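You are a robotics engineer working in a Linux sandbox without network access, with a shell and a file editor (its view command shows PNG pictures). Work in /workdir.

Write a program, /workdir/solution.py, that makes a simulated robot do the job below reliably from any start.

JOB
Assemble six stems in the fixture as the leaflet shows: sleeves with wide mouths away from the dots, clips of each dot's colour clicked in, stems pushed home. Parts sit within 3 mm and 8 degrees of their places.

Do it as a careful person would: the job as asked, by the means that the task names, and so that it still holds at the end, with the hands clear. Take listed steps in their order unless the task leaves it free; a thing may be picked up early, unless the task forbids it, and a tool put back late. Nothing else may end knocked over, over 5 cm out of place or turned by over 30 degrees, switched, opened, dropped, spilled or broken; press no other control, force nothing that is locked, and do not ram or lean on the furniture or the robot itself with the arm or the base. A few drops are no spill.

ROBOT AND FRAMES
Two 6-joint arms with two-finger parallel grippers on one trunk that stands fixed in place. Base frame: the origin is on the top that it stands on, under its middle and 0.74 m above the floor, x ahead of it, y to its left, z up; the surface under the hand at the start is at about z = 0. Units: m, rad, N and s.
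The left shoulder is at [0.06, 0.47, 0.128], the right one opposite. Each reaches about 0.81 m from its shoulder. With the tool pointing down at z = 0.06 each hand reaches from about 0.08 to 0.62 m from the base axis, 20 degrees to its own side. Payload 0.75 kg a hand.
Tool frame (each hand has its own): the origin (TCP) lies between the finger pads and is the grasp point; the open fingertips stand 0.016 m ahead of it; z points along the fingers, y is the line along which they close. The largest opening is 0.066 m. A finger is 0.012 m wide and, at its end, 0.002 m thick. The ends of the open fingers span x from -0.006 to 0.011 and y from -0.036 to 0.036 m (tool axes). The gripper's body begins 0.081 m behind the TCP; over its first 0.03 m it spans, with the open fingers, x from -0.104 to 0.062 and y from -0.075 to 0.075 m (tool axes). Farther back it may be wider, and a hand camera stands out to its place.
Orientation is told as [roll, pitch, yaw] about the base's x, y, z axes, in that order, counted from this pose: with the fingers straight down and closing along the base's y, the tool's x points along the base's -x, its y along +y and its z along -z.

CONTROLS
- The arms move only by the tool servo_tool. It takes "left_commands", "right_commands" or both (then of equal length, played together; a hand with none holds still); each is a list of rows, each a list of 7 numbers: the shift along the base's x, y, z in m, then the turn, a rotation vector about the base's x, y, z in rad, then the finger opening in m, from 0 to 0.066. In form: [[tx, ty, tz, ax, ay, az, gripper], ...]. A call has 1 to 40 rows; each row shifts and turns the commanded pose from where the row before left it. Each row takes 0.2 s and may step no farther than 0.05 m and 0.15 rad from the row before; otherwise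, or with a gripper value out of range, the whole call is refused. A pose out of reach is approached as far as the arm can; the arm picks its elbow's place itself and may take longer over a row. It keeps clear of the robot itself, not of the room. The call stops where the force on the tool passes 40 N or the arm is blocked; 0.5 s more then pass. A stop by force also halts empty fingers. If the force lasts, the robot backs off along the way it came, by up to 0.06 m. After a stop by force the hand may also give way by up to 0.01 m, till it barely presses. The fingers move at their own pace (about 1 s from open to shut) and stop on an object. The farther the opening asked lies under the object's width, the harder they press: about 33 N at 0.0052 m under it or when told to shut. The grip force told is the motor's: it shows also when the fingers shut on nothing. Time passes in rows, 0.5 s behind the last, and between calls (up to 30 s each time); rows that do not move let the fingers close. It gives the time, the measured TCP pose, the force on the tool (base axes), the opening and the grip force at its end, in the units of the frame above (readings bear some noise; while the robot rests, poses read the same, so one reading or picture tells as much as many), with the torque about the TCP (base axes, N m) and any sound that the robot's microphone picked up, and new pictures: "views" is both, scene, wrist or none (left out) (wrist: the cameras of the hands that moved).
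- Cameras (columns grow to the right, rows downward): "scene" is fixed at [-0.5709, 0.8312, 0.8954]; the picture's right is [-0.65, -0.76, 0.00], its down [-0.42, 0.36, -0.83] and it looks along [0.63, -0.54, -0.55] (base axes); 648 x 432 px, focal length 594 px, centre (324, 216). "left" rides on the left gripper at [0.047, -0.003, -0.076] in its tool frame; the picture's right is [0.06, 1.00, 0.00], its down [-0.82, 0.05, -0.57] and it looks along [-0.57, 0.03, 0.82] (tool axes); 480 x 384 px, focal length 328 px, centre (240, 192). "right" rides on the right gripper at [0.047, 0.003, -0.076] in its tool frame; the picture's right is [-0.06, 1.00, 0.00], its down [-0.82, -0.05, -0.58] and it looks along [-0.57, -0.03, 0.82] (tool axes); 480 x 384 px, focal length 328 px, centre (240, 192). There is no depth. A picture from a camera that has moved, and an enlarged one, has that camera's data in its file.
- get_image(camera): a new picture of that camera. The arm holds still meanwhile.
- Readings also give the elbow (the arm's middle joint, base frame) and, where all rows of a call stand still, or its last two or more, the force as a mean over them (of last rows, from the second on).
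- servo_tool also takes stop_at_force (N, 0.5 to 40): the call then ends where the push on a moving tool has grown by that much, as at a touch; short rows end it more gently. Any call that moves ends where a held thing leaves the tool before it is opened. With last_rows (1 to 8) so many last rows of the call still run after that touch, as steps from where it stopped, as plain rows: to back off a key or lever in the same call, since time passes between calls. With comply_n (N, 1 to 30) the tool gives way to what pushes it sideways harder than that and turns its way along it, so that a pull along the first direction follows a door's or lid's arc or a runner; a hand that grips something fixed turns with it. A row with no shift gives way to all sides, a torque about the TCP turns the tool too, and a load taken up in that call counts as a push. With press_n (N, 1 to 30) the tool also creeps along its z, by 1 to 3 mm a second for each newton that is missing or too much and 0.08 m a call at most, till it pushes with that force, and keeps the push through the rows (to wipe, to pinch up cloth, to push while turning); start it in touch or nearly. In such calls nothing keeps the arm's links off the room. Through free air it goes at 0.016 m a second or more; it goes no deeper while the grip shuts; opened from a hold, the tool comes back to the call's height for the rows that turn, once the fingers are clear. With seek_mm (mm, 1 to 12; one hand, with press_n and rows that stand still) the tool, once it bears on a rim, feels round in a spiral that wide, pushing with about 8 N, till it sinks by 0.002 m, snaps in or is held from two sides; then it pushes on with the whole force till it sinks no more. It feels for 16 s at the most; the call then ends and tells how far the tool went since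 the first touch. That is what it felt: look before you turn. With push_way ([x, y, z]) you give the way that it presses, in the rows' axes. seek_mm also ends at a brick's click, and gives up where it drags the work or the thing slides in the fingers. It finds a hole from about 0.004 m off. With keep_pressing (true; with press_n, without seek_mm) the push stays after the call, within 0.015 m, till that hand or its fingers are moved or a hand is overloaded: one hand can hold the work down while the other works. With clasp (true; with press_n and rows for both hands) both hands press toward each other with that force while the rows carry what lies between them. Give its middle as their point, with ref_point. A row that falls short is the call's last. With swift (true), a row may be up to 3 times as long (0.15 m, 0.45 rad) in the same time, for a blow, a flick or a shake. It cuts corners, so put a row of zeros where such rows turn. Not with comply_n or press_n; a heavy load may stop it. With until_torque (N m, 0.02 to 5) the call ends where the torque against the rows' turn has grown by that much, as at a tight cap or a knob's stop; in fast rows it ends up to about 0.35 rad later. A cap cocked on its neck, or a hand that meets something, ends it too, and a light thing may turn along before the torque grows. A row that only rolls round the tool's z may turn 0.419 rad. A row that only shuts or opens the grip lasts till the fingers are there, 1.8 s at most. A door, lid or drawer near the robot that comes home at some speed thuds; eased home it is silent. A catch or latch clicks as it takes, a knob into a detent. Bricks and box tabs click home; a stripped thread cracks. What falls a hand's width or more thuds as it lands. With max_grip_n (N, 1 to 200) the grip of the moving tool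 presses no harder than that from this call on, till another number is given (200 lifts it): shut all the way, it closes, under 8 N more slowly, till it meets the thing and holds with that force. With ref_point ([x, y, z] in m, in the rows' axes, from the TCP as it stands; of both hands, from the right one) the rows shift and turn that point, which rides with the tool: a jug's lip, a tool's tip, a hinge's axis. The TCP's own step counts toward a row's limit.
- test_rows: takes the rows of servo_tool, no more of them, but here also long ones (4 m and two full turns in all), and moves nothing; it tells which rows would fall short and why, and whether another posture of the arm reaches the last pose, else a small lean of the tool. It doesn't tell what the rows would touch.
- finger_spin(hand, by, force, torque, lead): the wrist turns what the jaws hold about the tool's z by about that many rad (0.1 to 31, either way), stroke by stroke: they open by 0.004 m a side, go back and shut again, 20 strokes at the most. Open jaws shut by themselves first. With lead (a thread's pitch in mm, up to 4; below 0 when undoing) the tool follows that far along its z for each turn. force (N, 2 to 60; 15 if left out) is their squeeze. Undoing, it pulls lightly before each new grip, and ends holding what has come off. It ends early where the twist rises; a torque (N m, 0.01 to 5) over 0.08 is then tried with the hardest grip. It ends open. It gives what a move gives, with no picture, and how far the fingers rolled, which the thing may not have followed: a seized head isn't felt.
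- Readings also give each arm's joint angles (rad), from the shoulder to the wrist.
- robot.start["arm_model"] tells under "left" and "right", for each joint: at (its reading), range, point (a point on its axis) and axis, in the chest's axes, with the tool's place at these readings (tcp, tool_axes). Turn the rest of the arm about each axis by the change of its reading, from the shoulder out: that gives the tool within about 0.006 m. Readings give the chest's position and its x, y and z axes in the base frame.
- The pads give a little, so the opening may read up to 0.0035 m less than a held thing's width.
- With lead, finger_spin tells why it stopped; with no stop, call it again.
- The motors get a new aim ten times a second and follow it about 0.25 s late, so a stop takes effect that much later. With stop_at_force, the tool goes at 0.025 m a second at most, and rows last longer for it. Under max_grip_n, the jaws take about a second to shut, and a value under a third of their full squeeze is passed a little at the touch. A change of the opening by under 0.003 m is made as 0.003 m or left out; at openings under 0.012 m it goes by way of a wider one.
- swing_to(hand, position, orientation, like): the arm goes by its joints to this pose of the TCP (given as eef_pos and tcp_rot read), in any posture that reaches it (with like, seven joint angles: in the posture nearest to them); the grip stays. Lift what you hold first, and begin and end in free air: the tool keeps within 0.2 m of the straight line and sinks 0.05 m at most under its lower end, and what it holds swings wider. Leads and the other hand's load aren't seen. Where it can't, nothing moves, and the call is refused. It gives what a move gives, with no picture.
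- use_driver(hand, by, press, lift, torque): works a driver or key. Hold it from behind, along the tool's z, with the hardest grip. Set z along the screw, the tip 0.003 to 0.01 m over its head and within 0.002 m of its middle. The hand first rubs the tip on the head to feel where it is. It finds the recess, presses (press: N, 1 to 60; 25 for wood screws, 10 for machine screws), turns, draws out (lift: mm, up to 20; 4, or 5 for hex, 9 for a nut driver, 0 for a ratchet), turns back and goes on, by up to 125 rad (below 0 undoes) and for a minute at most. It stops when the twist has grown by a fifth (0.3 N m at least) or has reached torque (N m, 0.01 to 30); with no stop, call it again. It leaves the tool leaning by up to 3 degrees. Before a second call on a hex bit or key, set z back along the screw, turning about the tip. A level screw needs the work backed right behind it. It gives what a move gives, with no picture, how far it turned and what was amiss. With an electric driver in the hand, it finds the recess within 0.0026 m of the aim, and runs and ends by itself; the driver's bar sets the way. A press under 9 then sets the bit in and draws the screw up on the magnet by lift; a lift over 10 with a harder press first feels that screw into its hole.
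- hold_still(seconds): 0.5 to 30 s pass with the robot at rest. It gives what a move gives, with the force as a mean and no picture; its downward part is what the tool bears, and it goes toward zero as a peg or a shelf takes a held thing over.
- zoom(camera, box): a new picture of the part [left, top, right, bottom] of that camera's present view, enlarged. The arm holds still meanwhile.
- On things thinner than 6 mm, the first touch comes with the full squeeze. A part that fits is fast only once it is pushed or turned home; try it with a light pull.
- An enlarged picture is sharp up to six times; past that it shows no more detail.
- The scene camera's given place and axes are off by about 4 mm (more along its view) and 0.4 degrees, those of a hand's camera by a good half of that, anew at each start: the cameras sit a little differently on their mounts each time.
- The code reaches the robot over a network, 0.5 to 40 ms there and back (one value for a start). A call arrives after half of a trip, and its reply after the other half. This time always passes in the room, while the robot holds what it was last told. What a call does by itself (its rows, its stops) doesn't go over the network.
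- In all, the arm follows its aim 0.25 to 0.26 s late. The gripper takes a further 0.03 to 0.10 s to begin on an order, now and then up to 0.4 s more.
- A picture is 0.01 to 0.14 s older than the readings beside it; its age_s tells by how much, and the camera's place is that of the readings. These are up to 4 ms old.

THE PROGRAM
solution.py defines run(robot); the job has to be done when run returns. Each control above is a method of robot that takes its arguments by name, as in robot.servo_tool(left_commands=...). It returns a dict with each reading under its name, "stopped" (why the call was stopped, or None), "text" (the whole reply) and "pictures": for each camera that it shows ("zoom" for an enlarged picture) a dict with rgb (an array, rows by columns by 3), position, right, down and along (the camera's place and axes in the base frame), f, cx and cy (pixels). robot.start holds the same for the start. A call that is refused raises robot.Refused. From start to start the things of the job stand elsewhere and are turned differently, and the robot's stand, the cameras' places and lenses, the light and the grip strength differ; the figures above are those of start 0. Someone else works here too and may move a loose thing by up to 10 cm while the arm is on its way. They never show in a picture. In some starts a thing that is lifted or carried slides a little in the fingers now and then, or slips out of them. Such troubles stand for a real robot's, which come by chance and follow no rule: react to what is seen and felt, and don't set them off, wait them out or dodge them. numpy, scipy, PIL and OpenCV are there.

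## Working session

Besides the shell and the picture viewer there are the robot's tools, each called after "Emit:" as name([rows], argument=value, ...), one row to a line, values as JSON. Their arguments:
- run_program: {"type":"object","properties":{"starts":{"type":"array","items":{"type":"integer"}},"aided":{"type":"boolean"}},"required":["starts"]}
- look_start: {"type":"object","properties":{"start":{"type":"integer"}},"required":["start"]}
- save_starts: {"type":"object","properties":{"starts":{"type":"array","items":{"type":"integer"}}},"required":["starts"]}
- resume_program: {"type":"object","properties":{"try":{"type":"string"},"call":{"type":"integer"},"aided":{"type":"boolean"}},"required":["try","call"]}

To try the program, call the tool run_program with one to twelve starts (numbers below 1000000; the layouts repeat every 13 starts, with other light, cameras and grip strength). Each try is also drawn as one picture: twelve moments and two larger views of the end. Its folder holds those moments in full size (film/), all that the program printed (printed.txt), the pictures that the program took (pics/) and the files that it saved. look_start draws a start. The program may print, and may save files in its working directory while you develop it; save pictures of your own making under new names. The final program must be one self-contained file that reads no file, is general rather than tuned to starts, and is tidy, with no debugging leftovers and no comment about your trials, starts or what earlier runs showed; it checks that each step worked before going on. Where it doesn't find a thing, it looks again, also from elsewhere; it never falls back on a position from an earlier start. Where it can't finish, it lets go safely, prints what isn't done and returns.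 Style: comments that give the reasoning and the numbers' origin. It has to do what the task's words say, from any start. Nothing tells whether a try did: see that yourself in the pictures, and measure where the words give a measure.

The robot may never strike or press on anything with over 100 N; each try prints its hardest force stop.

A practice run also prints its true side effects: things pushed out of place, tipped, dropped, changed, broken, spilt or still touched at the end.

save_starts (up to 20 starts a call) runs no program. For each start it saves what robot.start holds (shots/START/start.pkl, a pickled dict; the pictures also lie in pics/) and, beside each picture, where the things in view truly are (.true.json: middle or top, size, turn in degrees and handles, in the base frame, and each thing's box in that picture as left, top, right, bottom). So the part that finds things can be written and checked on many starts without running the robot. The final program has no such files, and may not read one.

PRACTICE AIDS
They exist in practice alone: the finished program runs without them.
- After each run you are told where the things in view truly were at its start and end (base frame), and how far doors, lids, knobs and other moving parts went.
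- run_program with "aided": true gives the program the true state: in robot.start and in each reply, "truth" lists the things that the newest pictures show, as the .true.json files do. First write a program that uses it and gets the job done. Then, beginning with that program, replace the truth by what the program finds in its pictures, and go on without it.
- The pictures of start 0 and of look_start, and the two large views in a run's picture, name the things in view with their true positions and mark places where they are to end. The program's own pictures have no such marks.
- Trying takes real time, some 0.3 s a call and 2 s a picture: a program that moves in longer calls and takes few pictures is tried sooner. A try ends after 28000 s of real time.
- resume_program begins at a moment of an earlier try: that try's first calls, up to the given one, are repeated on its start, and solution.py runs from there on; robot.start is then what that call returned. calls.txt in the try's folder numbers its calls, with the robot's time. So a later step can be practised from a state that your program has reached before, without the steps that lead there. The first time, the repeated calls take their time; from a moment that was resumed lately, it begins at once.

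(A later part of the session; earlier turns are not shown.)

```bash
cd /workdir; ls; ls dev tmp | head -100; wc -l dev/p*.py; cat dev/mk.sh
```

```text
__pycache__
dev
dev_022
dev_027
log.txt
pics
raw.pkl
runs
shots
solution.py
start0
tmp
dev:
col.py
err0.py
err1.py
fing0.py
fingfit.py
fixfit.py
fk0.py
hooks.py
kin0.py
lag.py
leaf.py
mk.sh
p1_geom.py
p2_vision.py
p3_shapes.py
p4_arm.py
p5_plan.py
p6_job.py
parts.py
raw.py
rematch.py
shapefit.py
stiff.py
t_body.py
t_clip.py
t_find.py
t_fix.py
t_lay.py
t_mast.py
t_mast2.py
t_plan.py
t_room.py
t_tip.py
vis0.py
x1.py
x10.py
x11.py
x12.py
x13.py
x14.py
x2.py
x3.py
x4.py
x5.py
x6.py
x7.py
x8.py
x9.py

tmp:
a.png
axis.py
b.png
balk.pkl
balk.py
balk2.py
balk3.py
balk4.py
ck
cl.pkl
clipstat.py
crop.py
d.py
dots0.py
e1.py
e2.py
e3.py
e4.py
e5.py
ed.py
err.pkl
feel.py
fix.pkl
fl.pkl
g.py
grid.py
jq.py
lay.py
lay_new.txt
lay_old.txt
leaf.png
leafa0.png
leafa1.png
leafa2.png
leafa3.png
leafa4.png
leafa5.png
leafb.png
leafb0.png
leafb1.png
leafb2.png
leafb3.png
lib0.py
log.txt
m0.png
m12.png
m6.png
mont.py
o_fl0.png
   171 dev/p1_geom.py
   250 dev/p2_vision.py
   154 dev/p3_shapes.py
   359 dev/p4_arm.py
   317 dev/p5_plan.py
   617 dev/p6_job.py
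    69 dev/parts.py
  1937 total
#!/bin/bash
cd /workdir; cat dev/p1_geom.py dev/p2_vision.py dev/p3_shapes.py dev/p4_arm.py dev/p5_plan.py dev/p6_job.py $(for f in "$@"; do echo dev/$f.py; done) > solution.py; python3 -m py_compile solution.py
```

```bash
cd /workdir; cat dev/p1_geom.py dev/p2_vision.py
```

```text
from collections import namedtuple
from contextlib import suppress
from itertools import product

import cv2
import numpy as np
from scipy.linalg import block_diag
from scipy.spatial.transform import Rotation

# ----------------------------------------------------------------------------- poses
# Lengths are in mm throughout; only the calls to the robot use metres. A pose is a
# 4 x 4 matrix, a twist is [shift in mm, rotation vector in rad].

DEG = np.pi / 180
DOWN = np.diag([-1.0, 1.0, -1.0])       # the tool's axes at roll = pitch = yaw = 0


def pose(R=None, p=(0, 0, 0)):
    T = np.eye(4)
    T[:3, 3] = p
    if R is not None:
        T[:3, :3] = R
    return T


def shift(x=0.0, y=0.0, z=0.0):
    return pose(None, (x, y, z))


def turn(x=0.0, y=0.0, z=0.0):
    return pose(cv2.Rodrigues(np.array([x, y, z], float))[0])


def inv(T):
    return pose(T[:3, :3].T, -T[:3, :3].T @ T[:3, 3])


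def apply(T, points):
    return np.asarray(points, float) @ T[:3, :3].T + T[:3, 3]


def rotvec(T):
    return Rotation.from_matrix(T[:3, :3]).as_rotvec()


def twist(T):
    return np.r_[T[:3, 3], rotvec(T)]


def untwist(d):
    return shift(*d[:3]) @ turn(*d[3:])


def gap(A, B):
    """The twist in the base's axes that takes pose A to pose B."""
    return np.r_[B[:3, 3] - A[:3, 3], rotvec(B @ inv(A))]


def nudge(T, d):
    """Pose T moved by a twist in the base's axes."""
    return pose(turn(*d[3:])[:3, :3] @ T[:3, :3], T[:3, 3] + d[:3])


def heading(T):
    return np.arctan2(T[1, 0], T[0, 0])


def level(T, z=None):
    """Pose T laid flat, optionally at height z."""
    return shift(T[0, 3], T[1, 3], T[2, 3] if z is None else z) @ turn(z=heading(T))


def spread(x, y, z, roll, pitch, yaw):
    """Standard deviations of a pose along and about its own axes, from mm and degrees."""
    return np.array([x, y, z, roll * DEG, pitch * DEG, yaw * DEG])


def near(seen, wanted, limits):
    return seen is not None and bool((np.abs(twist(inv(wanted) @ seen)) < limits).all())


def norm(v):
    return float(np.linalg.norm(v))


def axes_pose(axes, p):
    U, _, V = np.linalg.svd(np.array(axes, float).T)    # the readings are rounded
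    return pose(U @ V, p)


# ----------------------------------------------------------------------------- shapes

class Shape:
    """A rigid thing as the edges that show in a picture and the solids that hide them."""

    def __init__(self, colour=None, solid=0.0):
        self.colour = colour
        self.core = np.outer(np.linspace(-solid, solid, 30 if solid else 0), (1, 0, 0))     # points inside it
        self.faces = []                     # flat sides: the normal, and points with their shades
        self.marks = np.zeros((0, 6))       # points on sharp edges, with their tangents
        self.boxes = np.zeros((0, 2, 3))
        self.tubes = []                     # round bodies about x: x0, r0, x1, r1, points

    def line(self, a, b, count):
        a, b = np.array(a, float), np.array(b, float)
        points = a + np.outer((np.arange(count) + 0.5) / count, b - a)
        self._add(points, np.tile((b - a) / norm(b - a), (count, 1)))

    def chain(self, corners, counts):
        for i, count in enumerate(counts):
            self.line(corners[i], corners[(i + 1) % len(corners)], count)

    def arc(self, centre, u, v, radius, count, start=-180, end=180):
        a = (start + (end - start) * (np.arange(count)[:, None] + 0.5) / count) * DEG
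        self._add(centre + radius * (np.cos(a) * u + np.sin(a) * v), np.cos(a) * v - np.sin(a) * u)

    def ring(self, x, radius, count, half=180):
        """A circle about x, or the part of it within `half` degrees of the top."""
        self.arc(np.array([x, 0, 0]), np.array([0, 0, 1]), np.array([0, 1, 0]), radius, count, -half, half)

    def box(self, a, b):
        self.boxes = np.vstack([self.boxes, [[np.minimum(a, b), np.maximum(a, b)]]])

    def tube(self, x0, r0, x1, r1, count):
        self.tubes.append((x0, r0, x1, r1, count))

    def face(self, normal, *grids):
        """Each grid is lists of x, y and z, and the logarithm of its brightness there."""
        self.faces.append((np.array(normal), np.array([(*p, shade) for *axes, shade in grids for p in product(*axes)])))

    def _add(self, points, tangents):
        self.marks = np.vstack([self.marks, np.hstack([points, tangents])])

    def all_edges(self, eye):
        """The sharp edges and the outlines of the round bodies as seen from the eye."""
        rows = [self.marks]
        for x0, r0, x1, r1, count in self.tubes:
            slope = (r1 - r0) / (x1 - x0)
            cosine = (r0 + slope * (eye[0] - x0)) / np.hypot(eye[1], eye[2])
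            t = (np.arange(count)[:, None] + 0.5) / max(count, 1)
            for side in (-1, 1):
                a = np.arctan2(eye[2], eye[1]) + side * np.arccos(np.clip(cosine, -1, 1))
                along = np.array([1, slope * np.cos(a), slope * np.sin(a)])
                first = np.array([x0, r0 * np.cos(a), r0 * np.sin(a)])
                rows.append(np.hstack([first + t * (x1 - x0) * along, np.tile(along / norm(along), (count, 1))]))
        return np.vstack(rows)

    def edges(self, eye):
        rows = self.all_edges(eye)
        return rows[~self.hides(rows[:, :3], eye)]

    def hides(self, points, eye, margin=-0.3):
        """Which points a solid hides from the eye. Solids are grown by the margin: shrunk a
        little so as not to hide their own edges, grown to keep clear of another thing's."""
        way = eye - points
        way[np.abs(way) < 1e-6] = 1e-6
        hidden = np.zeros(len(points), bool)
        if len(self.boxes):
            a = (self.boxes[:, 0] - margin - points[:, None]) / way[:, None]
            b = (self.boxes[:, 1] + margin - points[:, None]) / way[:, None]
            near, far = np.minimum(a, b).max(2), np.maximum(a, b).min(2)
            hidden = ((far > near) & (far > 0)).any(1)
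        for x0, r0, x1, r1, _ in self.tubes:
            a = (min(x0, x1) - margin - points[:, 0]) / way[:, 0]
            b = (max(x0, x1) + margin - points[:, 0]) / way[:, 0]
            near, far = np.maximum(np.minimum(a, b), 0), np.maximum(a, b)
            closest = -(points[:, 1:] * way[:, 1:]).sum(1) / (way[:, 1:] ** 2).sum(1)
            across = points[:, 1:] + np.clip(closest, near, far)[:, None] * way[:, 1:]
            hidden |= (far > near) & (np.hypot(*across.T) < min(r0, r1) + margin)
        return hidden


# ----------------------------------------------------------------------------- pictures

FAINT = 0.03        # a slope of 3 % per pixel is half believed to be an edge: thrice the grain

# Colours as log(red / green), log(blue / green). They lie at least 0.28 apart, and a
# camera's cast shifts them by less than 0.1.
PALETTE = {"grey": (0, -0.03), "table": (-0.2, -0.22), "wood": (0.24, -0.36), "orange": (0.6, -0.66),
           "red": (0.75, -0.1), "green": (-0.52, -0.44), "blue": (-0.33, 0.42)}


class Picture:
    """A hand camera's picture. Points given to it are in the camera's own frame."""

    def __init__(self, data):
        self.rgb = np.asarray(data["rgb"])
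        self.f = data["f"]
        self.centre = np.array([data["cx"], data["cy"]]) - 0.5
        self.size = np.array(self.rgb.shape[1::-1])
        # In logarithms a contrast does not depend on how bright the light is; the offset
        # keeps the grain of dark parts from counting as contrast.
        self.log = cv2.GaussianBlur(np.log(self.rgb.astype(np.float32) + 20), (0, 0), 0.7)
        self.free = np.ones(self.rgb.shape[:2], np.uint8)
        self._maps = self._colours = None

    def project(self, points):
        return points[..., :2] / np.maximum(points[..., 2:], 1) * self.f + self.centre

    def rays(self, pixels):
        flat = (np.asarray(pixels, float) - self.centre) / self.f
        return np.concatenate([flat, np.ones_like(flat[..., :1])], -1)

    def cover(self, polygon):
        """Leave out what lies behind this polygon, and 3 px of blur round it."""
        corners = np.round(self.project(polygon)).astype(np.int32)
        cv2.fillPoly(self.free, [corners], 0)
        cv2.polylines(self.free, [corners], True, 0, 6)

    def shows(self, pixels):
        i = np.clip(np.round(pixels).astype(int), 0, self.size - 1)
        return (i > 2).all(-1) & (i < self.size - 3).all(-1) & (self.free[i[..., 1], i[..., 0]] > 0)

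    def colours(self):
        """For each pixel, the index of the nearest colour of the palette."""
        if self._colours is None:
            log = np.log(cv2.GaussianBlur(self.rgb.astype(np.float32), (0, 0), 1.0) + 10)
            tint = log[..., [0, 2]] - log[..., 1:2]
            self._colours = ((tint[:, :, None] - np.float32(list(PALETTE.values()))) ** 2).sum(3).argmin(2)
        return self._colours

    def share(self, colour, points):
        """What share of these points shows this colour; 0 if hardly any is in view."""
        pixels = self.project(points)
        u, v = np.round(pixels[self.shows(pixels)]).astype(int).T
        return float(np.mean(self.colours()[v, u] == list(PALETTE).index(colour))) if len(u) > len(points) / 4 else 0.0

    def overlap(self, colour, pixels):
        """Intersection over union of these pixels' hull and this colour's patch round it."""
        hull = cv2.convexHull(np.float32(pixels))[:, 0]
        middle = (hull.min(0) + hull.max(0)) / 2
        inner, outer = (cv2.fillPoly(np.zeros_like(self.free), [np.int32(np.round(middle + scale * (hull - middle)))], 1) & self.free
                        for scale in (1, 2))
        patch = outer & (self.colours() == list(PALETTE).index(colour))
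        return (inner & patch).sum() / ((inner | patch).sum() + 1)

    def patches(self, camera, colour, length, width, height):
        """Poses in the world, best first, where a level rectangle of this size has this
        colour and its surroundings have not. Which end is which is left open."""
        like = self.colours() == list(PALETTE).index(colour)
        layers = np.dstack([like * self.free, self.free]).astype(np.float32)
        distance = (height - camera[2, 3]) / camera[2, 2]
        cell = max(distance / 200, min(width / 6, 5))
        count = int(2.2 * distance / cell)
        lens = np.array([[self.f, 0, self.centre[0]], [0, self.f, self.centre[1]], [0, 0, 1]])
        margin = min(0.45 * width + 2, 10)
        boxes = [(int((length + m) / cell) | 1, int((width + m) / cell) | 1) for m in (0, 2 * margin, 4 * margin)]
        found = []
        for yaw in np.linspace(0, np.pi, int(np.clip(2.5 * length / width, 16, 72)), endpoint=False):
            plane = shift(*apply(camera, (0, 0, distance))) @ turn(z=yaw) @ shift(-count * cell / 2, -count * cell / 2)
            warp = lens @ (inv(camera) @ plane)[:3, [0, 1, 3]] * [cell, cell, 1]
            flat = cv2.warpPerspective(layers, warp, (count, count), flags=cv2.WARP_INVERSE_MAP | cv2.INTER_LINEAR)
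            inner, middle, outer = (cv2.boxFilter(flat, -1, box, normalize=False, borderType=cv2.BORDER_CONSTANT)
                                    for box in boxes)
            ring, in_view = outer - middle, inner[..., 1] / np.prod(boxes[0])
            score = (inner[..., 0] / (inner[..., 1] + 1e-3) - ring[..., 0] / (ring[..., 1] + 1e-3)) * np.sqrt(np.abs(in_view))
            score = cv2.GaussianBlur(score * (in_view > 0.5), (0, 0), 0.6)
            for v, u in np.argwhere((score > 0.45) & (score >= cv2.dilate(score, np.ones(boxes[0][::-1])))):
                found.append((score[v, u], plane @ shift(u * cell, v * cell)))
        kept = []
        for _, T in sorted(found, key=lambda item: -item[0]):
            if not any((np.abs(apply(inv(other), T[:3, 3])[:2]) < (0.6 * length, width + 4)).all() for other in kept):
                kept.append(T)
        return kept

    def edge_maps(self):
        """For eight directions, how surely each pixel lies on an edge with that normal."""
        if self._maps is None:
            gx, gy = cv2.Sobel(self.log, -1, 1, 0) / 8, cv2.Sobel(self.log, -1, 0, 1) / 8
            xx, xy, yy = (gx * gx).mean(2), (gx * gy).mean(2), (gy * gy).mean(2)
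            self._maps = []
            for a in np.arange(8) * np.pi / 4:
                swing = (xx - yy) / 2 * np.float32(np.cos(a)) + xy * np.float32(np.sin(a))
                across, along = (np.sqrt(np.maximum((xx + yy) / 2 + s * swing, 0)) for s in (1, -1))
                excess = np.maximum(across - along, 0) ** 2
                self._maps.append(excess / (excess + np.float32(FAINT ** 2)) * self.free)
        return self._maps

    def nearest_edges(self, pixels, normals, sigma):
        """How far along each normal the likeliest edge lies, and how likely it is."""
        reach = np.ceil(2.5 * sigma) + 1
        steps = np.arange(-reach - 1, reach + 1.01, 0.5)
        line = pixels[:, None] + normals[:, None] * steps[:, None]
        beside = normals[:, None, ::-1] * [-1, 1]
        profile = sum(cv2.remap(self.log, (line + s * beside).astype(np.float32), None, cv2.INTER_LINEAR,
                                borderMode=cv2.BORDER_REPLICATE) for s in (-1.5, 0, 1.5)) / 3
        slope = np.sqrt((((profile[:, 4:] - profile[:, :-4]) / 2) ** 2).mean(2))
        before, here, after = slope[:, :-2], slope[:, 1:-1], slope[:, 2:]
        offsets = steps[3:-3] + 0.25 * (before - after) / np.minimum(before - 2 * here + after, -1e-9)
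        peaks = (here >= before) & (here > after) & (here > FAINT / 3) & self.shows(line[:, 3:-3])
        likely = peaks * here ** 2 / (here ** 2 + FAINT ** 2) * np.exp(-0.5 * (offsets / sigma).clip(-9, 9) ** 2)
        best = np.arange(len(pixels)), likely.argmax(1)
        return np.where(likely[best] > 0, offsets[best], 0), likely[best]


class Match:
    """Fits a shape's edges to a picture, starting from a guess of its pose in the camera.

    The guess comes with a covariance along the shape's own axes. Blockers are other things
    (shape, pose in the camera) that may hide parts of it. Afterwards `pose` is the result,
    `information` what the picture alone tells about it, `score` the share of the edges in
    view that are there, `seen` their number and `whole` their share of all that face the camera."""

    def __init__(self, picture, shape, guess, covariance, blockers=()):
        self.picture, self.shape, self.blockers = picture, shape, blockers
        self.guess, self.covariance = guess, covariance
        self.pose, self.information = guess, np.zeros((6, 6))
        self.score, self.seen, self.whole, self.merit = 0.0, 0, 0.0, -np.inf
        for start, sigma in self._starts():
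            self._refine(start, sigma)

    def _unblocked(self, points):
        keep = points[:, 2] > 20
        for shape, place in self.blockers:
            keep &= ~shape.hides(apply(inv(place), points), inv(place)[:3, 3], 0.7)
        return keep

    def _view(self, T):
        """The edge points in sight: pixels, normals, and the pixels' derivatives by a twist."""
        edges = self.shape.edges(inv(T)[:3, 3])
        edges = edges[self._unblocked(apply(T, edges[:, :3]))]
        points = apply(T, edges[:, :3])
        pixels = self.picture.project(points)
        lens = np.concatenate([np.tile(np.eye(2), (len(points), 1, 1)), -points[:, :2, None] / points[:, 2:, None]], 2)
        by_shift = lens @ T[:3, :3] * (self.picture.f / points[:, 2, None, None])
        tangents = (by_shift @ edges[:, 3:, None])[..., 0]
        normals = tangents[:, ::-1] * [1, -1] / (np.linalg.norm(tangents, axis=1, keepdims=True) + 1e-9)
        return pixels, normals, np.concatenate([by_shift, np.cross(edges[:, None, :3], by_shift)], 2)

    def _starts(self):
        """Where the guess is looser than an edge search can span, try a grid of poses within
        2.5 sigma, each at every shift in the picture, and start from the best few."""
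        pixels, normals, slopes = self._view(self.guess)
        inside = self.picture.shows(pixels)
        if inside.sum() < 10:
            return []
        root = np.linalg.cholesky(self.covariance)
        slopes = slopes[inside] @ root
        across = (normals[inside, None] @ slopes)[:, 0]
        if norm(across) / np.sqrt(len(across)) < 1.2:
            return [(self.guess, 2.0)]
        shifting = slopes.mean(0)
        others = np.linalg.svd(shifting)[2][2:].T
        _, sizes, modes = np.linalg.svd(across @ others / np.sqrt(len(across)), full_matrices=False)
        pitch = 2.0
        while np.prod(2 * np.floor(2.5 * sizes / pitch) + 1) > 130:
            pitch *= 1.1
        axes = [np.arange(-np.floor(2.5 * s / pitch), np.floor(2.5 * s / pitch) + 1) * pitch / max(s, 1e-9) for s in sizes]
        grid = np.stack(np.meshgrid(*axes), -1).reshape(-1, 4)
        grid = grid[np.linalg.norm(grid, axis=1) < 3] @ modes @ others.T
        reach = int(min(3 * np.linalg.norm(shifting, axis=1).max() + 2, 60))
        maps = [np.pad(cv2.GaussianBlur(m, (0, 0), 0.5 * pitch), 2 * reach) for m in self.picture.edge_maps()]
        moves = np.stack(np.meshgrid(*[np.arange(-reach, reach + 1)] * 2), -1) @ np.linalg.pinv(shifting).T
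        found = []
        for deviation in grid:
            pixels, normals, _ = self._view(self.guess @ untwist(root @ deviation))
            kinds = np.round(np.arctan2(normals[:, 1], normals[:, 0]) * 8 / np.pi).astype(int) % 8
            near = ((pixels > -reach) & (pixels < self.picture.size + reach - 1)).all(1)
            stride = near.sum() // 250 + 1
            votes = np.zeros(moves.shape[:2], np.float32)
            for (u, v), kind in zip(np.round(pixels[near][::stride]).astype(int) + reach, kinds[near][::stride]):
                votes += maps[kind][v:v + 2 * reach + 1, u:u + 2 * reach + 1]
            votes *= stride * np.exp(-0.01 * ((moves + deviation) ** 2).sum(2))
            best = np.unravel_index(votes.argmax(), votes.shape)
            found.append((votes[best], deviation + moves[best]))
        found.sort(key=lambda item: -item[0])
        return [(self.guess @ untwist(root @ deviation), 1.2 * pitch) for _, deviation in found[:4]]

    def _refine(self, T, first_sigma):
        """Gauss-Newton steps on the edges' offsets, with an ever narrower search."""
        # A seventh unknown is how many pixels fatter shade and blur make the thing look,
        # lest that be taken for its being nearer.
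        stiffness, fat = block_diag(np.linalg.inv(self.covariance), 1 / 0.5 ** 2), 0.0
        for sigma in np.r_[np.geomspace(first_sigma, 1.0, 6), 1.0, 1.0]:
            outline, normals, slopes = self._view(T)
            inside = self.picture.shows(outline)
            if inside.sum() < 10:
                return
            pixels, normals = outline[inside], normals[inside]
            outward = np.sign(((pixels - pixels.mean(0)) * normals).sum(1))
            offsets, likely = self.picture.nearest_edges(pixels + fat * outward[:, None] * normals, normals, sigma)
            rows = np.c_[(normals[:, None] @ slopes[inside])[:, 0], outward]
            deviation, step = np.r_[twist(inv(self.guess) @ T), fat], np.zeros(7)
            # Neighbouring points err alike, so together they count as 40 at most, of 0.4 px each.
            trust = likely * min(1, 40 / len(rows)) / 0.4 ** 2
            for _ in range(3):
                weights = trust / (1 + ((offsets - rows @ step) / (0.7 * sigma)) ** 2)
                normal = rows.T * weights @ rows
                step = np.linalg.solve(normal + stiffness, rows.T @ (weights * offsets) - stiffness @ deviation)
            T, fat = T @ untwist(step[:6]), fat + step[6]
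        information = normal[:6, :6] - np.outer(normal[6, :6], normal[6, :6]) / (normal[6, 6] + stiffness[6, 6])
        # A long thing may be fitted to a shadow, but then the table shows through it.
        core = apply(T, self.shape.core)
        score, weight = likely.mean() * (1 - self.picture.share("table", core[self._unblocked(core)])), len(likely)
        # A clip's edges are much the same from all sides, so its colour has to decide.
        # Glare may wash out half of it, though.
        if self.shape.faces:
            share, shading = self._likeness(T)
            score *= min(1, 2 * share)
            weight = self.picture.overlap(self.shape.colour, outline) ** 3 * (max(share, 0.5) * shading) ** 2
        merit = weight * score ** 2 * np.exp(-0.005 * deviation @ stiffness @ deviation)
        if merit > self.merit:
            self.pose, self.information, self.merit = T, information, merit
            self.score, self.seen, self.whole = score, len(likely), inside.mean()

    def _likeness(self, T):
        """From 0 to 1, how well the colour of the faces in sight fits, and how well their shades."""
        eye, samples, misfits = inv(T)[:3, 3], [], []
        for normal, face in self.shape.faces:
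            points = apply(T, face[:, :3])
            pixels = self.picture.project(points)
            keep = self.picture.shows(pixels) & self._unblocked(points)
            if normal @ eye > 0.45 * norm(eye) and keep.sum() > 3:
                u, v = np.round(pixels[keep]).astype(int).T
                misfit = self.picture.log[v, u].mean(1) - face[keep, 3]
                samples += list(points[keep])
                misfits += list(misfit - misfit.mean())
        if not samples:
            return 0.0, 0.0
        # Shadows and gloss alone make a misfit of about 0.15.
        return self.picture.share(self.shape.colour, np.array(samples)), 1 / (1 + (max(np.std(misfits) - 0.15, 0) / 0.2) ** 2)
```

```bash
cd /workdir; cat dev/p3_shapes.py; cat dev/hooks.py
```

```text
# ----------------------------------------------------------------------------- the things
# All sizes are the things' own, measured in close-up pictures. The world is the fixture's
# frame: origin on the table under its middle, x along the row of bays, the dots towards -y.

PITCH = 48.0                                # from bay to bay
PLATE, BEAM, POSTS = 12.0, 29.6, 45.4       # heights of the fixture's three levels
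DOT_Y, DOT_RADIUS = -72.0, 8.4
SLEEVE_AXIS = 12.5                          # above whatever a sleeve lies on
STEM_AXIS, CLIP_MIDDLE = 5.5, 3.5           # likewise
SEAT = 42.5                                 # height of a seated sleeve's axis
POCKET = 3.0                                # the pocket's middle, along the sleeve
RACK = 16.5                                 # height of the board on which the clips wait


def bay_x(bay):
    return PITCH * (bay - 2.5)


def fixture_shape():
    shape = Shape()
    shape.box((-149.5, -99.3, 0), (149.5, 67.6, PLATE))
    shape.chain([(-149.5, -99.3, PLATE), (149.5, -99.3, PLATE), (149.5, 67.6, PLATE), (-149.5, 67.6, PLATE)],
                [50, 30, 50, 30])
    for x in map(bay_x, range(6)):
        shape.arc(np.array([x, DOT_Y, PLATE]), *np.eye(3)[:2], DOT_RADIUS, 16)
        shape.box((x - 7.9, -56, PLATE), (x + 7.9, 56, BEAM))
        for sx in (-1, 1):
            shape.line((x + sx * 7.9, -40.15, BEAM), (x + sx * 7.9, 40.15, BEAM), 16)
            for sy in (-1, 1):
                def at(across, along, z):
                    return x + sx * across, sy * along, z
                # A block under each end of the beam carries two L-shaped posts.
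                shape.box(at(0, 40.15, PLATE), at(19.4, 56, BEAM))
                shape.box(at(15.15, 40.15, PLATE), at(19.4, 56, POSTS))
                shape.box(at(11.95, 51.7, PLATE), at(19.4, 56, POSTS))
                outline = [(19.4, 56), (11.95, 56), (11.95, 51.7), (15.15, 51.7), (15.15, 40.15), (19.4, 40.15)]
                shape.chain([at(a, b, POSTS) for a, b in outline], [3, 1, 1, 4, 1, 6])
                shape.chain([at(0, 56, PLATE), at(19.4, 56, PLATE), at(19.4, 56, POSTS)], [4, 6])
                shape.chain([at(7.9, 40.15, PLATE), at(19.4, 40.15, PLATE), at(19.4, 40.15, POSTS)], [2, 6])
                shape.chain([at(0, 56, BEAM), at(11.95, 56, BEAM), at(11.95, 56, POSTS)], [3, 3])
                shape.line(at(7.9, 40.15, BEAM), at(15.15, 40.15, BEAM), 2)
    return shape


def sleeve_shape():
    """x runs from the wide mouth to the narrow one, and the clip's pocket faces up."""
    shape = Shape("grey", 44)
    wide, waist, narrow, rib = 13.4, 11.65, 11.95, 13.4
    near, far, floor, rails = -6.5, 12.4, 8.7, 10.85        # the pocket
    for end, radius, mouth in ((-1, wide, 9.5), (1, narrow, 8.0)):
        shape.tube(end * 51, radius - 1.3, end * 49.7, radius, 1)
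        shape.ring(end * 49.7, radius, 24)
        shape.ring(end * 51, radius - 1.3, 24)
        shape.ring(end * 51, mouth, 20)
    shape.tube(-49.7, wide, -11.15, wide, 14)
    shape.tube(-11.15, waist, near, waist, 2)
    shape.tube(far, waist, 24, waist, 0)
    shape.tube(24, narrow, 49.7, narrow, 10)
    shape.ring(-11.15, wide, 30)
    shape.ring(-11.15, waist, 24)
    for a, b in ((14.55, 17.1), (21.3, 23.95)):
        shape.tube(a, rib, b, rib, 0)
        shape.ring(a, rib, 28)
        shape.ring(b, rib, 28)
    shape.box((near, -8, -8), (far, 8, floor))
    for x in (near, far):
        shape.ring(x, waist, 6, 30)
        shape.line((x, -6.4, floor), (x, 6.4, floor), 5)
    for s in (-1, 1):
        for a, b in ((-13.9, -11.3), (14.55, 17.1), (21.3, 23.95)):     # lugs at the sides
            shape.box((a, 0, -3.3), (b, s * 16.55, 3.3))
            for z in (-3.3, 3.3):
                shape.chain([(a, s * 13, z), (a, s * 16.55, z), (b, s * 16.55, z), (b, s * 13, z)], [2, 2, 2])
            for x in (a, b):
                shape.line((x, s * 16.55, 3.3), (x, s * 16.55, -3.3), 2)
        shape.box((near, s * 6.4, 0), (far, s * 8.2, rails))
        shape.chain([(near, s * 6.4, rails), (far, s * 6.4, rails), (far, s * 8.2, rails), (near, s * 8.2, rails)],
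                    [8, 1, 8, 1])
        shape.line((near, s * 6.4, floor), (far, s * 6.4, floor), 6)
    return shape


def stem_shape():
    """x runs from the forked head to the tip; the fork's slot is upright."""
    shape = Shape("orange", 90)
    profile = [(108, 2.7), (106, 4.5), (-68.8, 4.5), (-72.3, 7.0), (-75.9, 5.8), (-85.0, 5.8)]
    for a, b, count in zip(profile, profile[1:], (2, 45, 2, 2, 4)):
        shape.tube(*a, *b, count)
    # The long sides say nothing about where the stem ends, so the few edges across it count more.
    shape.ring(108, 2.7, 30)
    shape.ring(106, 4.5, 50)
    shape.ring(-72.3, 7.0, 16, 90)
    for a, b, y0, y1, z, counts in ((-85.0, -92.9, -8.2, 8.2, 5.0, [2, 6, 2, 6]),       # the collar
                                    (-92.9, -108, 2.9, 7.25, 4.8, [5, 2, 5]),           # the prongs
                                    (-92.9, -108, -2.9, -7.25, 4.8, [5, 2, 5])):
        shape.box((a, y0, -z), (b, y1, z))
        for s in (-1, 1):
            shape.chain([(a, y0, s * z), (b, y0, s * z), (b, y1, s * z), (a, y1, s * z)], counts)
        for y in (y0, y1):
            shape.line((b, y, -z), (b, y, z), 3)
    return shape


def clip_shape(colour):
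    """Two rails with a back wall and a floor; the roller sits between them at +x."""
    shape = Shape(colour)
    x, y, z, inner, back, roller = 8.5, 5.4, 3.5, 3.7, -5.4, 1.6
    shape.box((-x, -y, -z), (back, y, z))
    shape.box((-x, -y, -z), (roller, y, -1.5))
    shape.box((roller, -y, -1), (7, y, 1))
    shape.line((back, -inner, z), (back, inner, z), 5)
    shape.line((7, -inner, 0), (7, inner, 0), 4)
    for level_z in (1, -z):
        shape.line((roller, -inner, level_z), (roller, inner, level_z), 5)
    for s in (-1, 1):
        shape.box((-x, s * inner, -z), (x, s * y, z))
        shape.line((-x, -y, s * z), (-x, y, s * z), 7)
        shape.chain([(-x, s * y, z), (-x, s * y, -z), (x, s * y, -z), (x, s * y, z)], [4, 10, 4, 10])
        shape.chain([(roller, s * inner, -z), (x, s * inner, -z), (x, s * inner, z), (back, s * inner, z)], [4, 4, 8])
        shape.face((0, s, 0), ((-7, -3.5, 0, 3.5, 7), [s * y], (-2, 0, 2), 0))
    rails, between = ((-7, -2.5, 2.5, 7), (-4.5, 4.5)), (-2, 0, 2)
    shape.face((0, 0, 1), (*rails, [z], 0), ([-7.2], between, [z], 0), ((-3.5, -2, -0.5), between, [2], -0.55),
               ((3.3, 4.8), (-1.8, 1.8), [2.3], -0.05))
    shape.face((0, 0, -1), (*rails, [-z], 0), ((-7, -4.5, -2, 0), between, [-z], 0), ((3.8, 5.3), (-1.8, 1.8), [-2], -0.2))
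    shape.face((-1, 0, 0), ([-x], (-3.5, 0, 3.5), between, 0))
    shape.face((1, 0, 0), ([x], (-4.5, 4.5), between, 0), ([7], (-1.8, 1.8), (-1, 1), -0.1))
    return shape


def leaflet_shape():
    """The origin is the middle of its foot; it leans back by 30 degrees."""
    shape = Shape()
    shape.chain([(0, 210, 0), (151, 210, 263), (151, -210, 263), (0, -210, 0)], [40] * 4)
    return shape


def finger_shape(opening):
    """The fingers' sharp outlines in the hand's frame."""
    shape = Shape()
    for s in (-1, 1):
        y = opening / 2
        shape.chain([(-22.97, s * (y + 5.03), -50), (-4.97, s * y, 0), (4.97, s * y, 0), (4.97, s * (y + 1.78), 0),
                     (9.92, s * (y + 13), -25)], [25, 10, 2, 16])
    return shape


def finger_shadows(opening):
    """Two polygons in the hand's frame that cover all that the camera sees of the fingers."""
    outline = np.array([(-30, 7, -70), (-5, 0, 0), (5, 0, 0), (5, 1.8, 0), (14, 21, -44), (15, 70, -44), (-30, 70, -70)])
    return [(outline + (0, opening / 2, 0)) * (1, s, 1) for s in (-1, 1)]


FIXTURE, LEAFLET = fixture_shape(), leaflet_shape()

# ============================== development hooks
import pickle, time, sys, os, warnings
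warnings.simplefilter('ignore')
np.set_printoptions(suppress=True, linewidth=220, precision=2)
_log = open('log.txt', 'a', buffering=1)
_raw = open('raw.pkl', 'ab')
DBG = dict(calls=0, pics=0, clock=0, truth=None, save=True)
def log(*a): print(f"[{DBG['calls']} {DBG['clock']:.0f}s]", *a, file=_log)
def fmt(T):
    e = Rotation.from_matrix(T[:3, :3]).as_euler('xyz') / DEG
    return f"({T[0,3]:.1f},{T[1,3]:.1f},{T[2,3]:.1f}|{e[0]:.1f},{e[1]:.1f},{e[2]:.1f})"
def fmh(T): return fmt(T @ pose(DOWN))
class Spy:
    def __init__(s, r): pickle.dump({a: b for a, b in r.start.items() if a != 'pictures'}, open('start.pkl', 'wb')); s.r = r; s.start = r.start; s.Refused = r.Refused
    def __getattr__(s, n):
        f = getattr(s.r, n)
        def g(**k):
            if n == 'servo_tool': flush_pics()
            DBG['calls'] += 1; r = f(**k); DBG['clock'] = r.get('clock', DBG['clock'])
            if r.get('truth'): DBG['truth'] = r['truth']
            if n == 'servo_tool':
                pickle.dump((DBG['calls'], k, {a: b for a, b in r.items() if a not in ('pictures', 'truth', 'text')}), _raw); _raw.flush()
                h = 'left' if 'left_commands' in k else 'right'; rows = np.array(k[h + '_commands'])
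                ex = {a: b for a, b in r.items() if not (a.startswith(('left_', 'right_', 'chest', 'stops so', 'stopped in')) or a.endswith('z of') or a in ('clock', 'text', 'pictures', 'truth', 'arm_model') or b is None)}
                more = [l for l in r['text'].split('\n') if l and not l.startswith(('left', 'right', 'chest', 'clock', 'truth', 'heard', 'stop'))]
                if more: ex['text'] = more
                log(' ', h[0], len(rows), (rows[:, :3].sum(0) * 1000).round(1), f"g{rows[-1,6]*1000:.0f}", {a: b for a, b in k.items() if 'commands' not in a and a != 'views'} or '', '->', (np.array(r[h + '_eef_pos']) * 1000).round(1), 'F', r[h + '_force'], f"w{r[h+'_gripper_width']*1000:.1f}", ex or '')
            return r
        return g
_pinit = Picture.__init__
def _pi(s, data):
    _pinit(s, data); DBG['pics'] += 1; s.n = DBG['calls']; s.data = data; s.ms = []; s.truth = DBG['truth']
Picture.__init__ = _pi
_minit = Match.__init__
NAMES = {id(FIXTURE): 'fix', id(SLEEVE.shape): 'sleeve', id(STEM.shape): 'stem', id(LEAFLET): 'leaf', **{id(k.shape): 'clip' for k in CLIPS.values()}}
def _mi(s, picture, shape, guess, cov, blockers=()):
    t = time.time(); _minit(s, picture, shape, guess, cov, blockers); name = NAMES.get(id(shape), 'other')
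    d = twist(inv(guess) @ s.pose); d[3:] /= DEG
    picture.ms.append(dict(name=name, colour=shape.colour, guess=guess, cov=cov, pose=s.pose, score=s.score, merit=s.merit, blockers=[(NAMES.get(id(a)), b) for a, b in blockers], px=s._view(s.pose)[0]))
    log(f"   match {name} pic{picture.n} score {s.score:.2f} n {s.seen} d {d.round(1)} wh {s.whole:.2f} m {s.merit:.3g} {time.time()-t:.2f}s")
    if picture not in PENDING: PENDING.append(picture)
PENDING = []
def flush_pics():
    while PENDING:
        picture = PENDING.pop()
        if not DBG['save']: continue
        over = cv2.resize(cv2.convertScaleAbs(picture.rgb, alpha=1.35), None, fx=2, fy=2, interpolation=cv2.INTER_CUBIC)
        for m in picture.ms:
            if any(o['name'] == m['name'] and o['merit'] > m['merit'] and norm(o['pose'][:3, 3] - m['pose'][:3, 3]) < 30 for o in picture.ms): continue
            px = m['px']
            for u in ((px[picture.shows(px)] + .5) * 2 - .5).round().astype(int): over[u[1]:u[1] + 2, u[0]:u[0] + 2] = dict(fix=(0, 255, 255), sleeve=(255, 255, 0)).get(m['name'], (255, 255, 255))
        os.makedirs('o', exist_ok=True); cv2.imwrite(f'o/{picture.n}.jpg', over[..., ::-1])
        pickle.dump(dict(data={k: v for k, v in picture.data.items() if k != 'rgb'}, png=cv2.imencode('.png', picture.rgb)[1], free=np.packbits(picture.free), ms=[{k: v for k, v in m.items() if k != 'px'} for m in picture.ms], arm=getattr(picture, 'arm', None), truth=picture.truth), open(f'o/{picture.n}.pkl', 'wb'))
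Match.__init__ = _mi
_apic = Arm.picture
def _ap(s, *a, **k):
    p = _apic(s, *a, **k); p.arm = dict(side=s.side, hand=s.hand, mount=s.mount, q=s.q, width=s.width, base=s.base); return p
Arm.picture = _ap
def snap(arm, name, box=None):
    r = arm.robot.get_image(camera=arm.side) if box is None else arm.robot.zoom(camera=arm.side, box=box)
    cv2.imwrite(name + '.png', list(r['pictures'].values())[0]['rgb'][..., ::-1])
def truth(kind): return [t for t in DBG['truth'] if kind in t['name']]
def brief(kind): return [(t['centre'], t['yaw'], t['tilt'], t['foot_top_z']) for t in truth(kind) if t['centre'][2] > 0.028]
def tpose(t): return shift(*np.array(t['centre']) * 1000) @ turn(z=t['yaw'] * DEG)
GLOB = dict(FIXTURE=FIXTURE, SLEEVE=SLEEVE, STEM=STEM, **{'c' + k: v for k, v in CLIPS.items()})
GLOB.update({f'{k}r{i}': r for k, v in list(GLOB.items()) if k != 'FIXTURE' for i, r in enumerate(v.rests)})
CLS = dict(Bay=Bay, Picture=Picture, Job=Job, Arm=Arm, Planner=Planner, Part=Part, Grasp=Grasp)
def _flat(o, seen):
    for k, v in GLOB.items():
        if o is v: return ('#g', k)
    if isinstance(o, Spy): return ('#r',)
    if isinstance(o, Grasp): return ('#t', [_flat(v, seen) for v in o])
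    if isinstance(o, Picture): return ('#o', 'Picture', id(o), {k: ('#v', getattr(o, k)) for k in ('f', 'centre', 'size')})
    if type(o).__name__ in CLS:
        if id(o) in seen: return ('#ref', id(o))
        seen.add(id(o)); return ('#o', type(o).__name__, id(o), {k: _flat(v, seen) for k, v in o.__dict__.items() if k != 'failures'})
    if isinstance(o, dict): return ('#d', [(_flat(k, seen), _flat(v, seen)) for k, v in o.items()])
    if isinstance(o, (list, tuple)): return ('#l' if isinstance(o, list) else '#u', [_flat(v, seen) for v in o])
    return ('#v', o)
def _unflat(f, robot, seen):
    u = lambda x: _unflat(x, robot, seen); t = f[0]
    if t == '#g': return GLOB[f[1]]
    if t == '#r': return robot
    if t == '#t': return Grasp(*map(u, f[1]))
    if t == '#ref': return seen[f[1]]
    if t == '#o':
        o = seen[f[2]] = CLS[f[1]].__new__(CLS[f[1]]); o.__dict__.update({k: u(v) for k, v in f[3].items()}); return o
    if t == '#d': return {u(k): u(v) for k, v in f[1]}
    if t == '#l': return [u(v) for v in f[1]]
    if t == '#u': return tuple(u(v) for v in f[1])
    return f[1]
def save_job(job, name):
    os.makedirs('ck', exist_ok=True); pickle.dump((_flat(job, set()), DBG['calls']), open(f'ck/{name}.pkl', 'wb')); log('CHECKPOINT', name, DBG['calls'])
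def load_job(robot, f):
    d, DBG['calls'] = pickle.load(open(f, 'rb')); old = _unflat(d, robot, {})
    job = Job(robot); fresh = job.arms; job.__dict__.update(old.__dict__)
    for a, b in zip(job.arms, fresh):
        a.__dict__.update({k: v for k, v in b.__dict__.items() if k not in a.__dict__}); a._note(robot.start)
    return job
def wrap(cls, name, before=None, after=None):
    f = getattr(cls, name)
    def g(*a, **k):
        if before: before(*a, **k)
        r = f(*a, **k)
        if after: after(r, *a, **k)
        return r
    setattr(cls, name, g)
T0 = time.time()
def _loc(r, a, p, shape, guesses, *b, **k):
    log('  located', NAMES.get(id(shape)), 'NONE' if r is None else fmt(r), 'hand', fmh(a.hand))
wrap(Arm, 'believe', after=lambda r, a, s: log('  located', 'NONE' if r is None else fmt(r), f'score {s.score:.2f}', 'hand', fmh(a.hand)))
wrap(Arm, 'locate_held', after=lambda r, a, p, shape, guess, *b, **k: log('  held', fmt(pose(DOWN) @ guess), '->', 'NONE' if r is None else fmt(pose(DOWN) @ r)))
wrap(Arm, 'go', after=lambda r, a, h, *b, **k: log('  go', fmh(h), 'off', gap(h, a.hand)[:3].round(1)))
wrap(Arm, 'lean', after=lambda r, a, e: log('  lean', e.round(0), fmh(a.hand)))
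wrap(Arm, 'feel', after=lambda r, a, *b, **k: log('  felt', fmh(a.hand)))
wrap(Job, 'scan', after=lambda r, j, *b: log(' known', [(p.kind.name, p.pose[:2, 3].round().astype(int).tolist(), int(heading(p.ground) / DEG), int(np.arccos(p.rest[2, 2]) / DEG), round(float(p.score), 2)) for p in j.plan.loose]))
wrap(Job, 'prepare', after=lambda r, j: log('PREPARED', ''.join(b.colour[0] for b in j.bays), len(j.plan.loose), fmt(inv(j.arms[0].base)), fmt(inv(j.arms[1].base)), [(p.kind.name[:2], *p.pose[:3, 3].round().astype(int).tolist(), round(float(p.score), 2)) for p in j.plan.loose]))
wrap(Job, 'choose', after=lambda r, j, *b: log(' CHOSE', r and (r[0].kind.name, fmt(r[0].pose), r[2].side, round(float(r[1].cost), 1), fmh(r[1].hand), 'square' if r[1].square else 'SHUNT')))
def _att(j, step, bay, *b):
    save_job(j, f'{step}{bay.number}'); log('STEP', step, bay.number, f'real {time.time()-T0:.0f}s')
wrap(Job, 'attempt', before=_att)
_merr = Mishap.__init__
def _mm(s, *a): _merr(s, *a); log('MISHAP', *a); DBG['mishap'] = True
Mishap.__init__ = _mm
def allthings(robot):
    r = robot.get_image(camera='scene'); cv2.imwrite(f"scene{DBG['calls']}.jpg", r['pictures']['scene']['rgb'][..., ::-1])
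    return [(''.join(w[:3] for w in t['name'].split()[-2:]), [int(round(v * 1000)) for v in t['centre']], t['yaw'], t['tilt']) for t in r.get('truth') or []]
def _rec(j, *b):
    if DBG['truth']: log('TRUTH', allthings(j.busy.robot))
wrap(Job, 'recover', before=_rec)
wrap(Job, 'run', after=lambda r, j: DBG['truth'] and log('FINAL', allthings(j.busy.robot)))
def _chk(r, j, a, p, bay):
    if DBG['truth']: log('  TRUE', [(t['name'].split()[-1], [int(round(v * 1000)) for v in t['centre']], t['yaw'], t['tilt']) for t in DBG['truth'] if t['centre'][2] > 0.028 and abs(t['centre'][0] * 1000 - apply(inv(a.base), (bay.x, 0, 0))[0]) < 24])
wrap(Job, 'check_sleeve', after=_chk)
_run = run
def run(robot):
    try: main(Spy(robot))
    finally: flush_pics(); log('END', f'real {time.time()-T0:.0f}s')
main = _run
```

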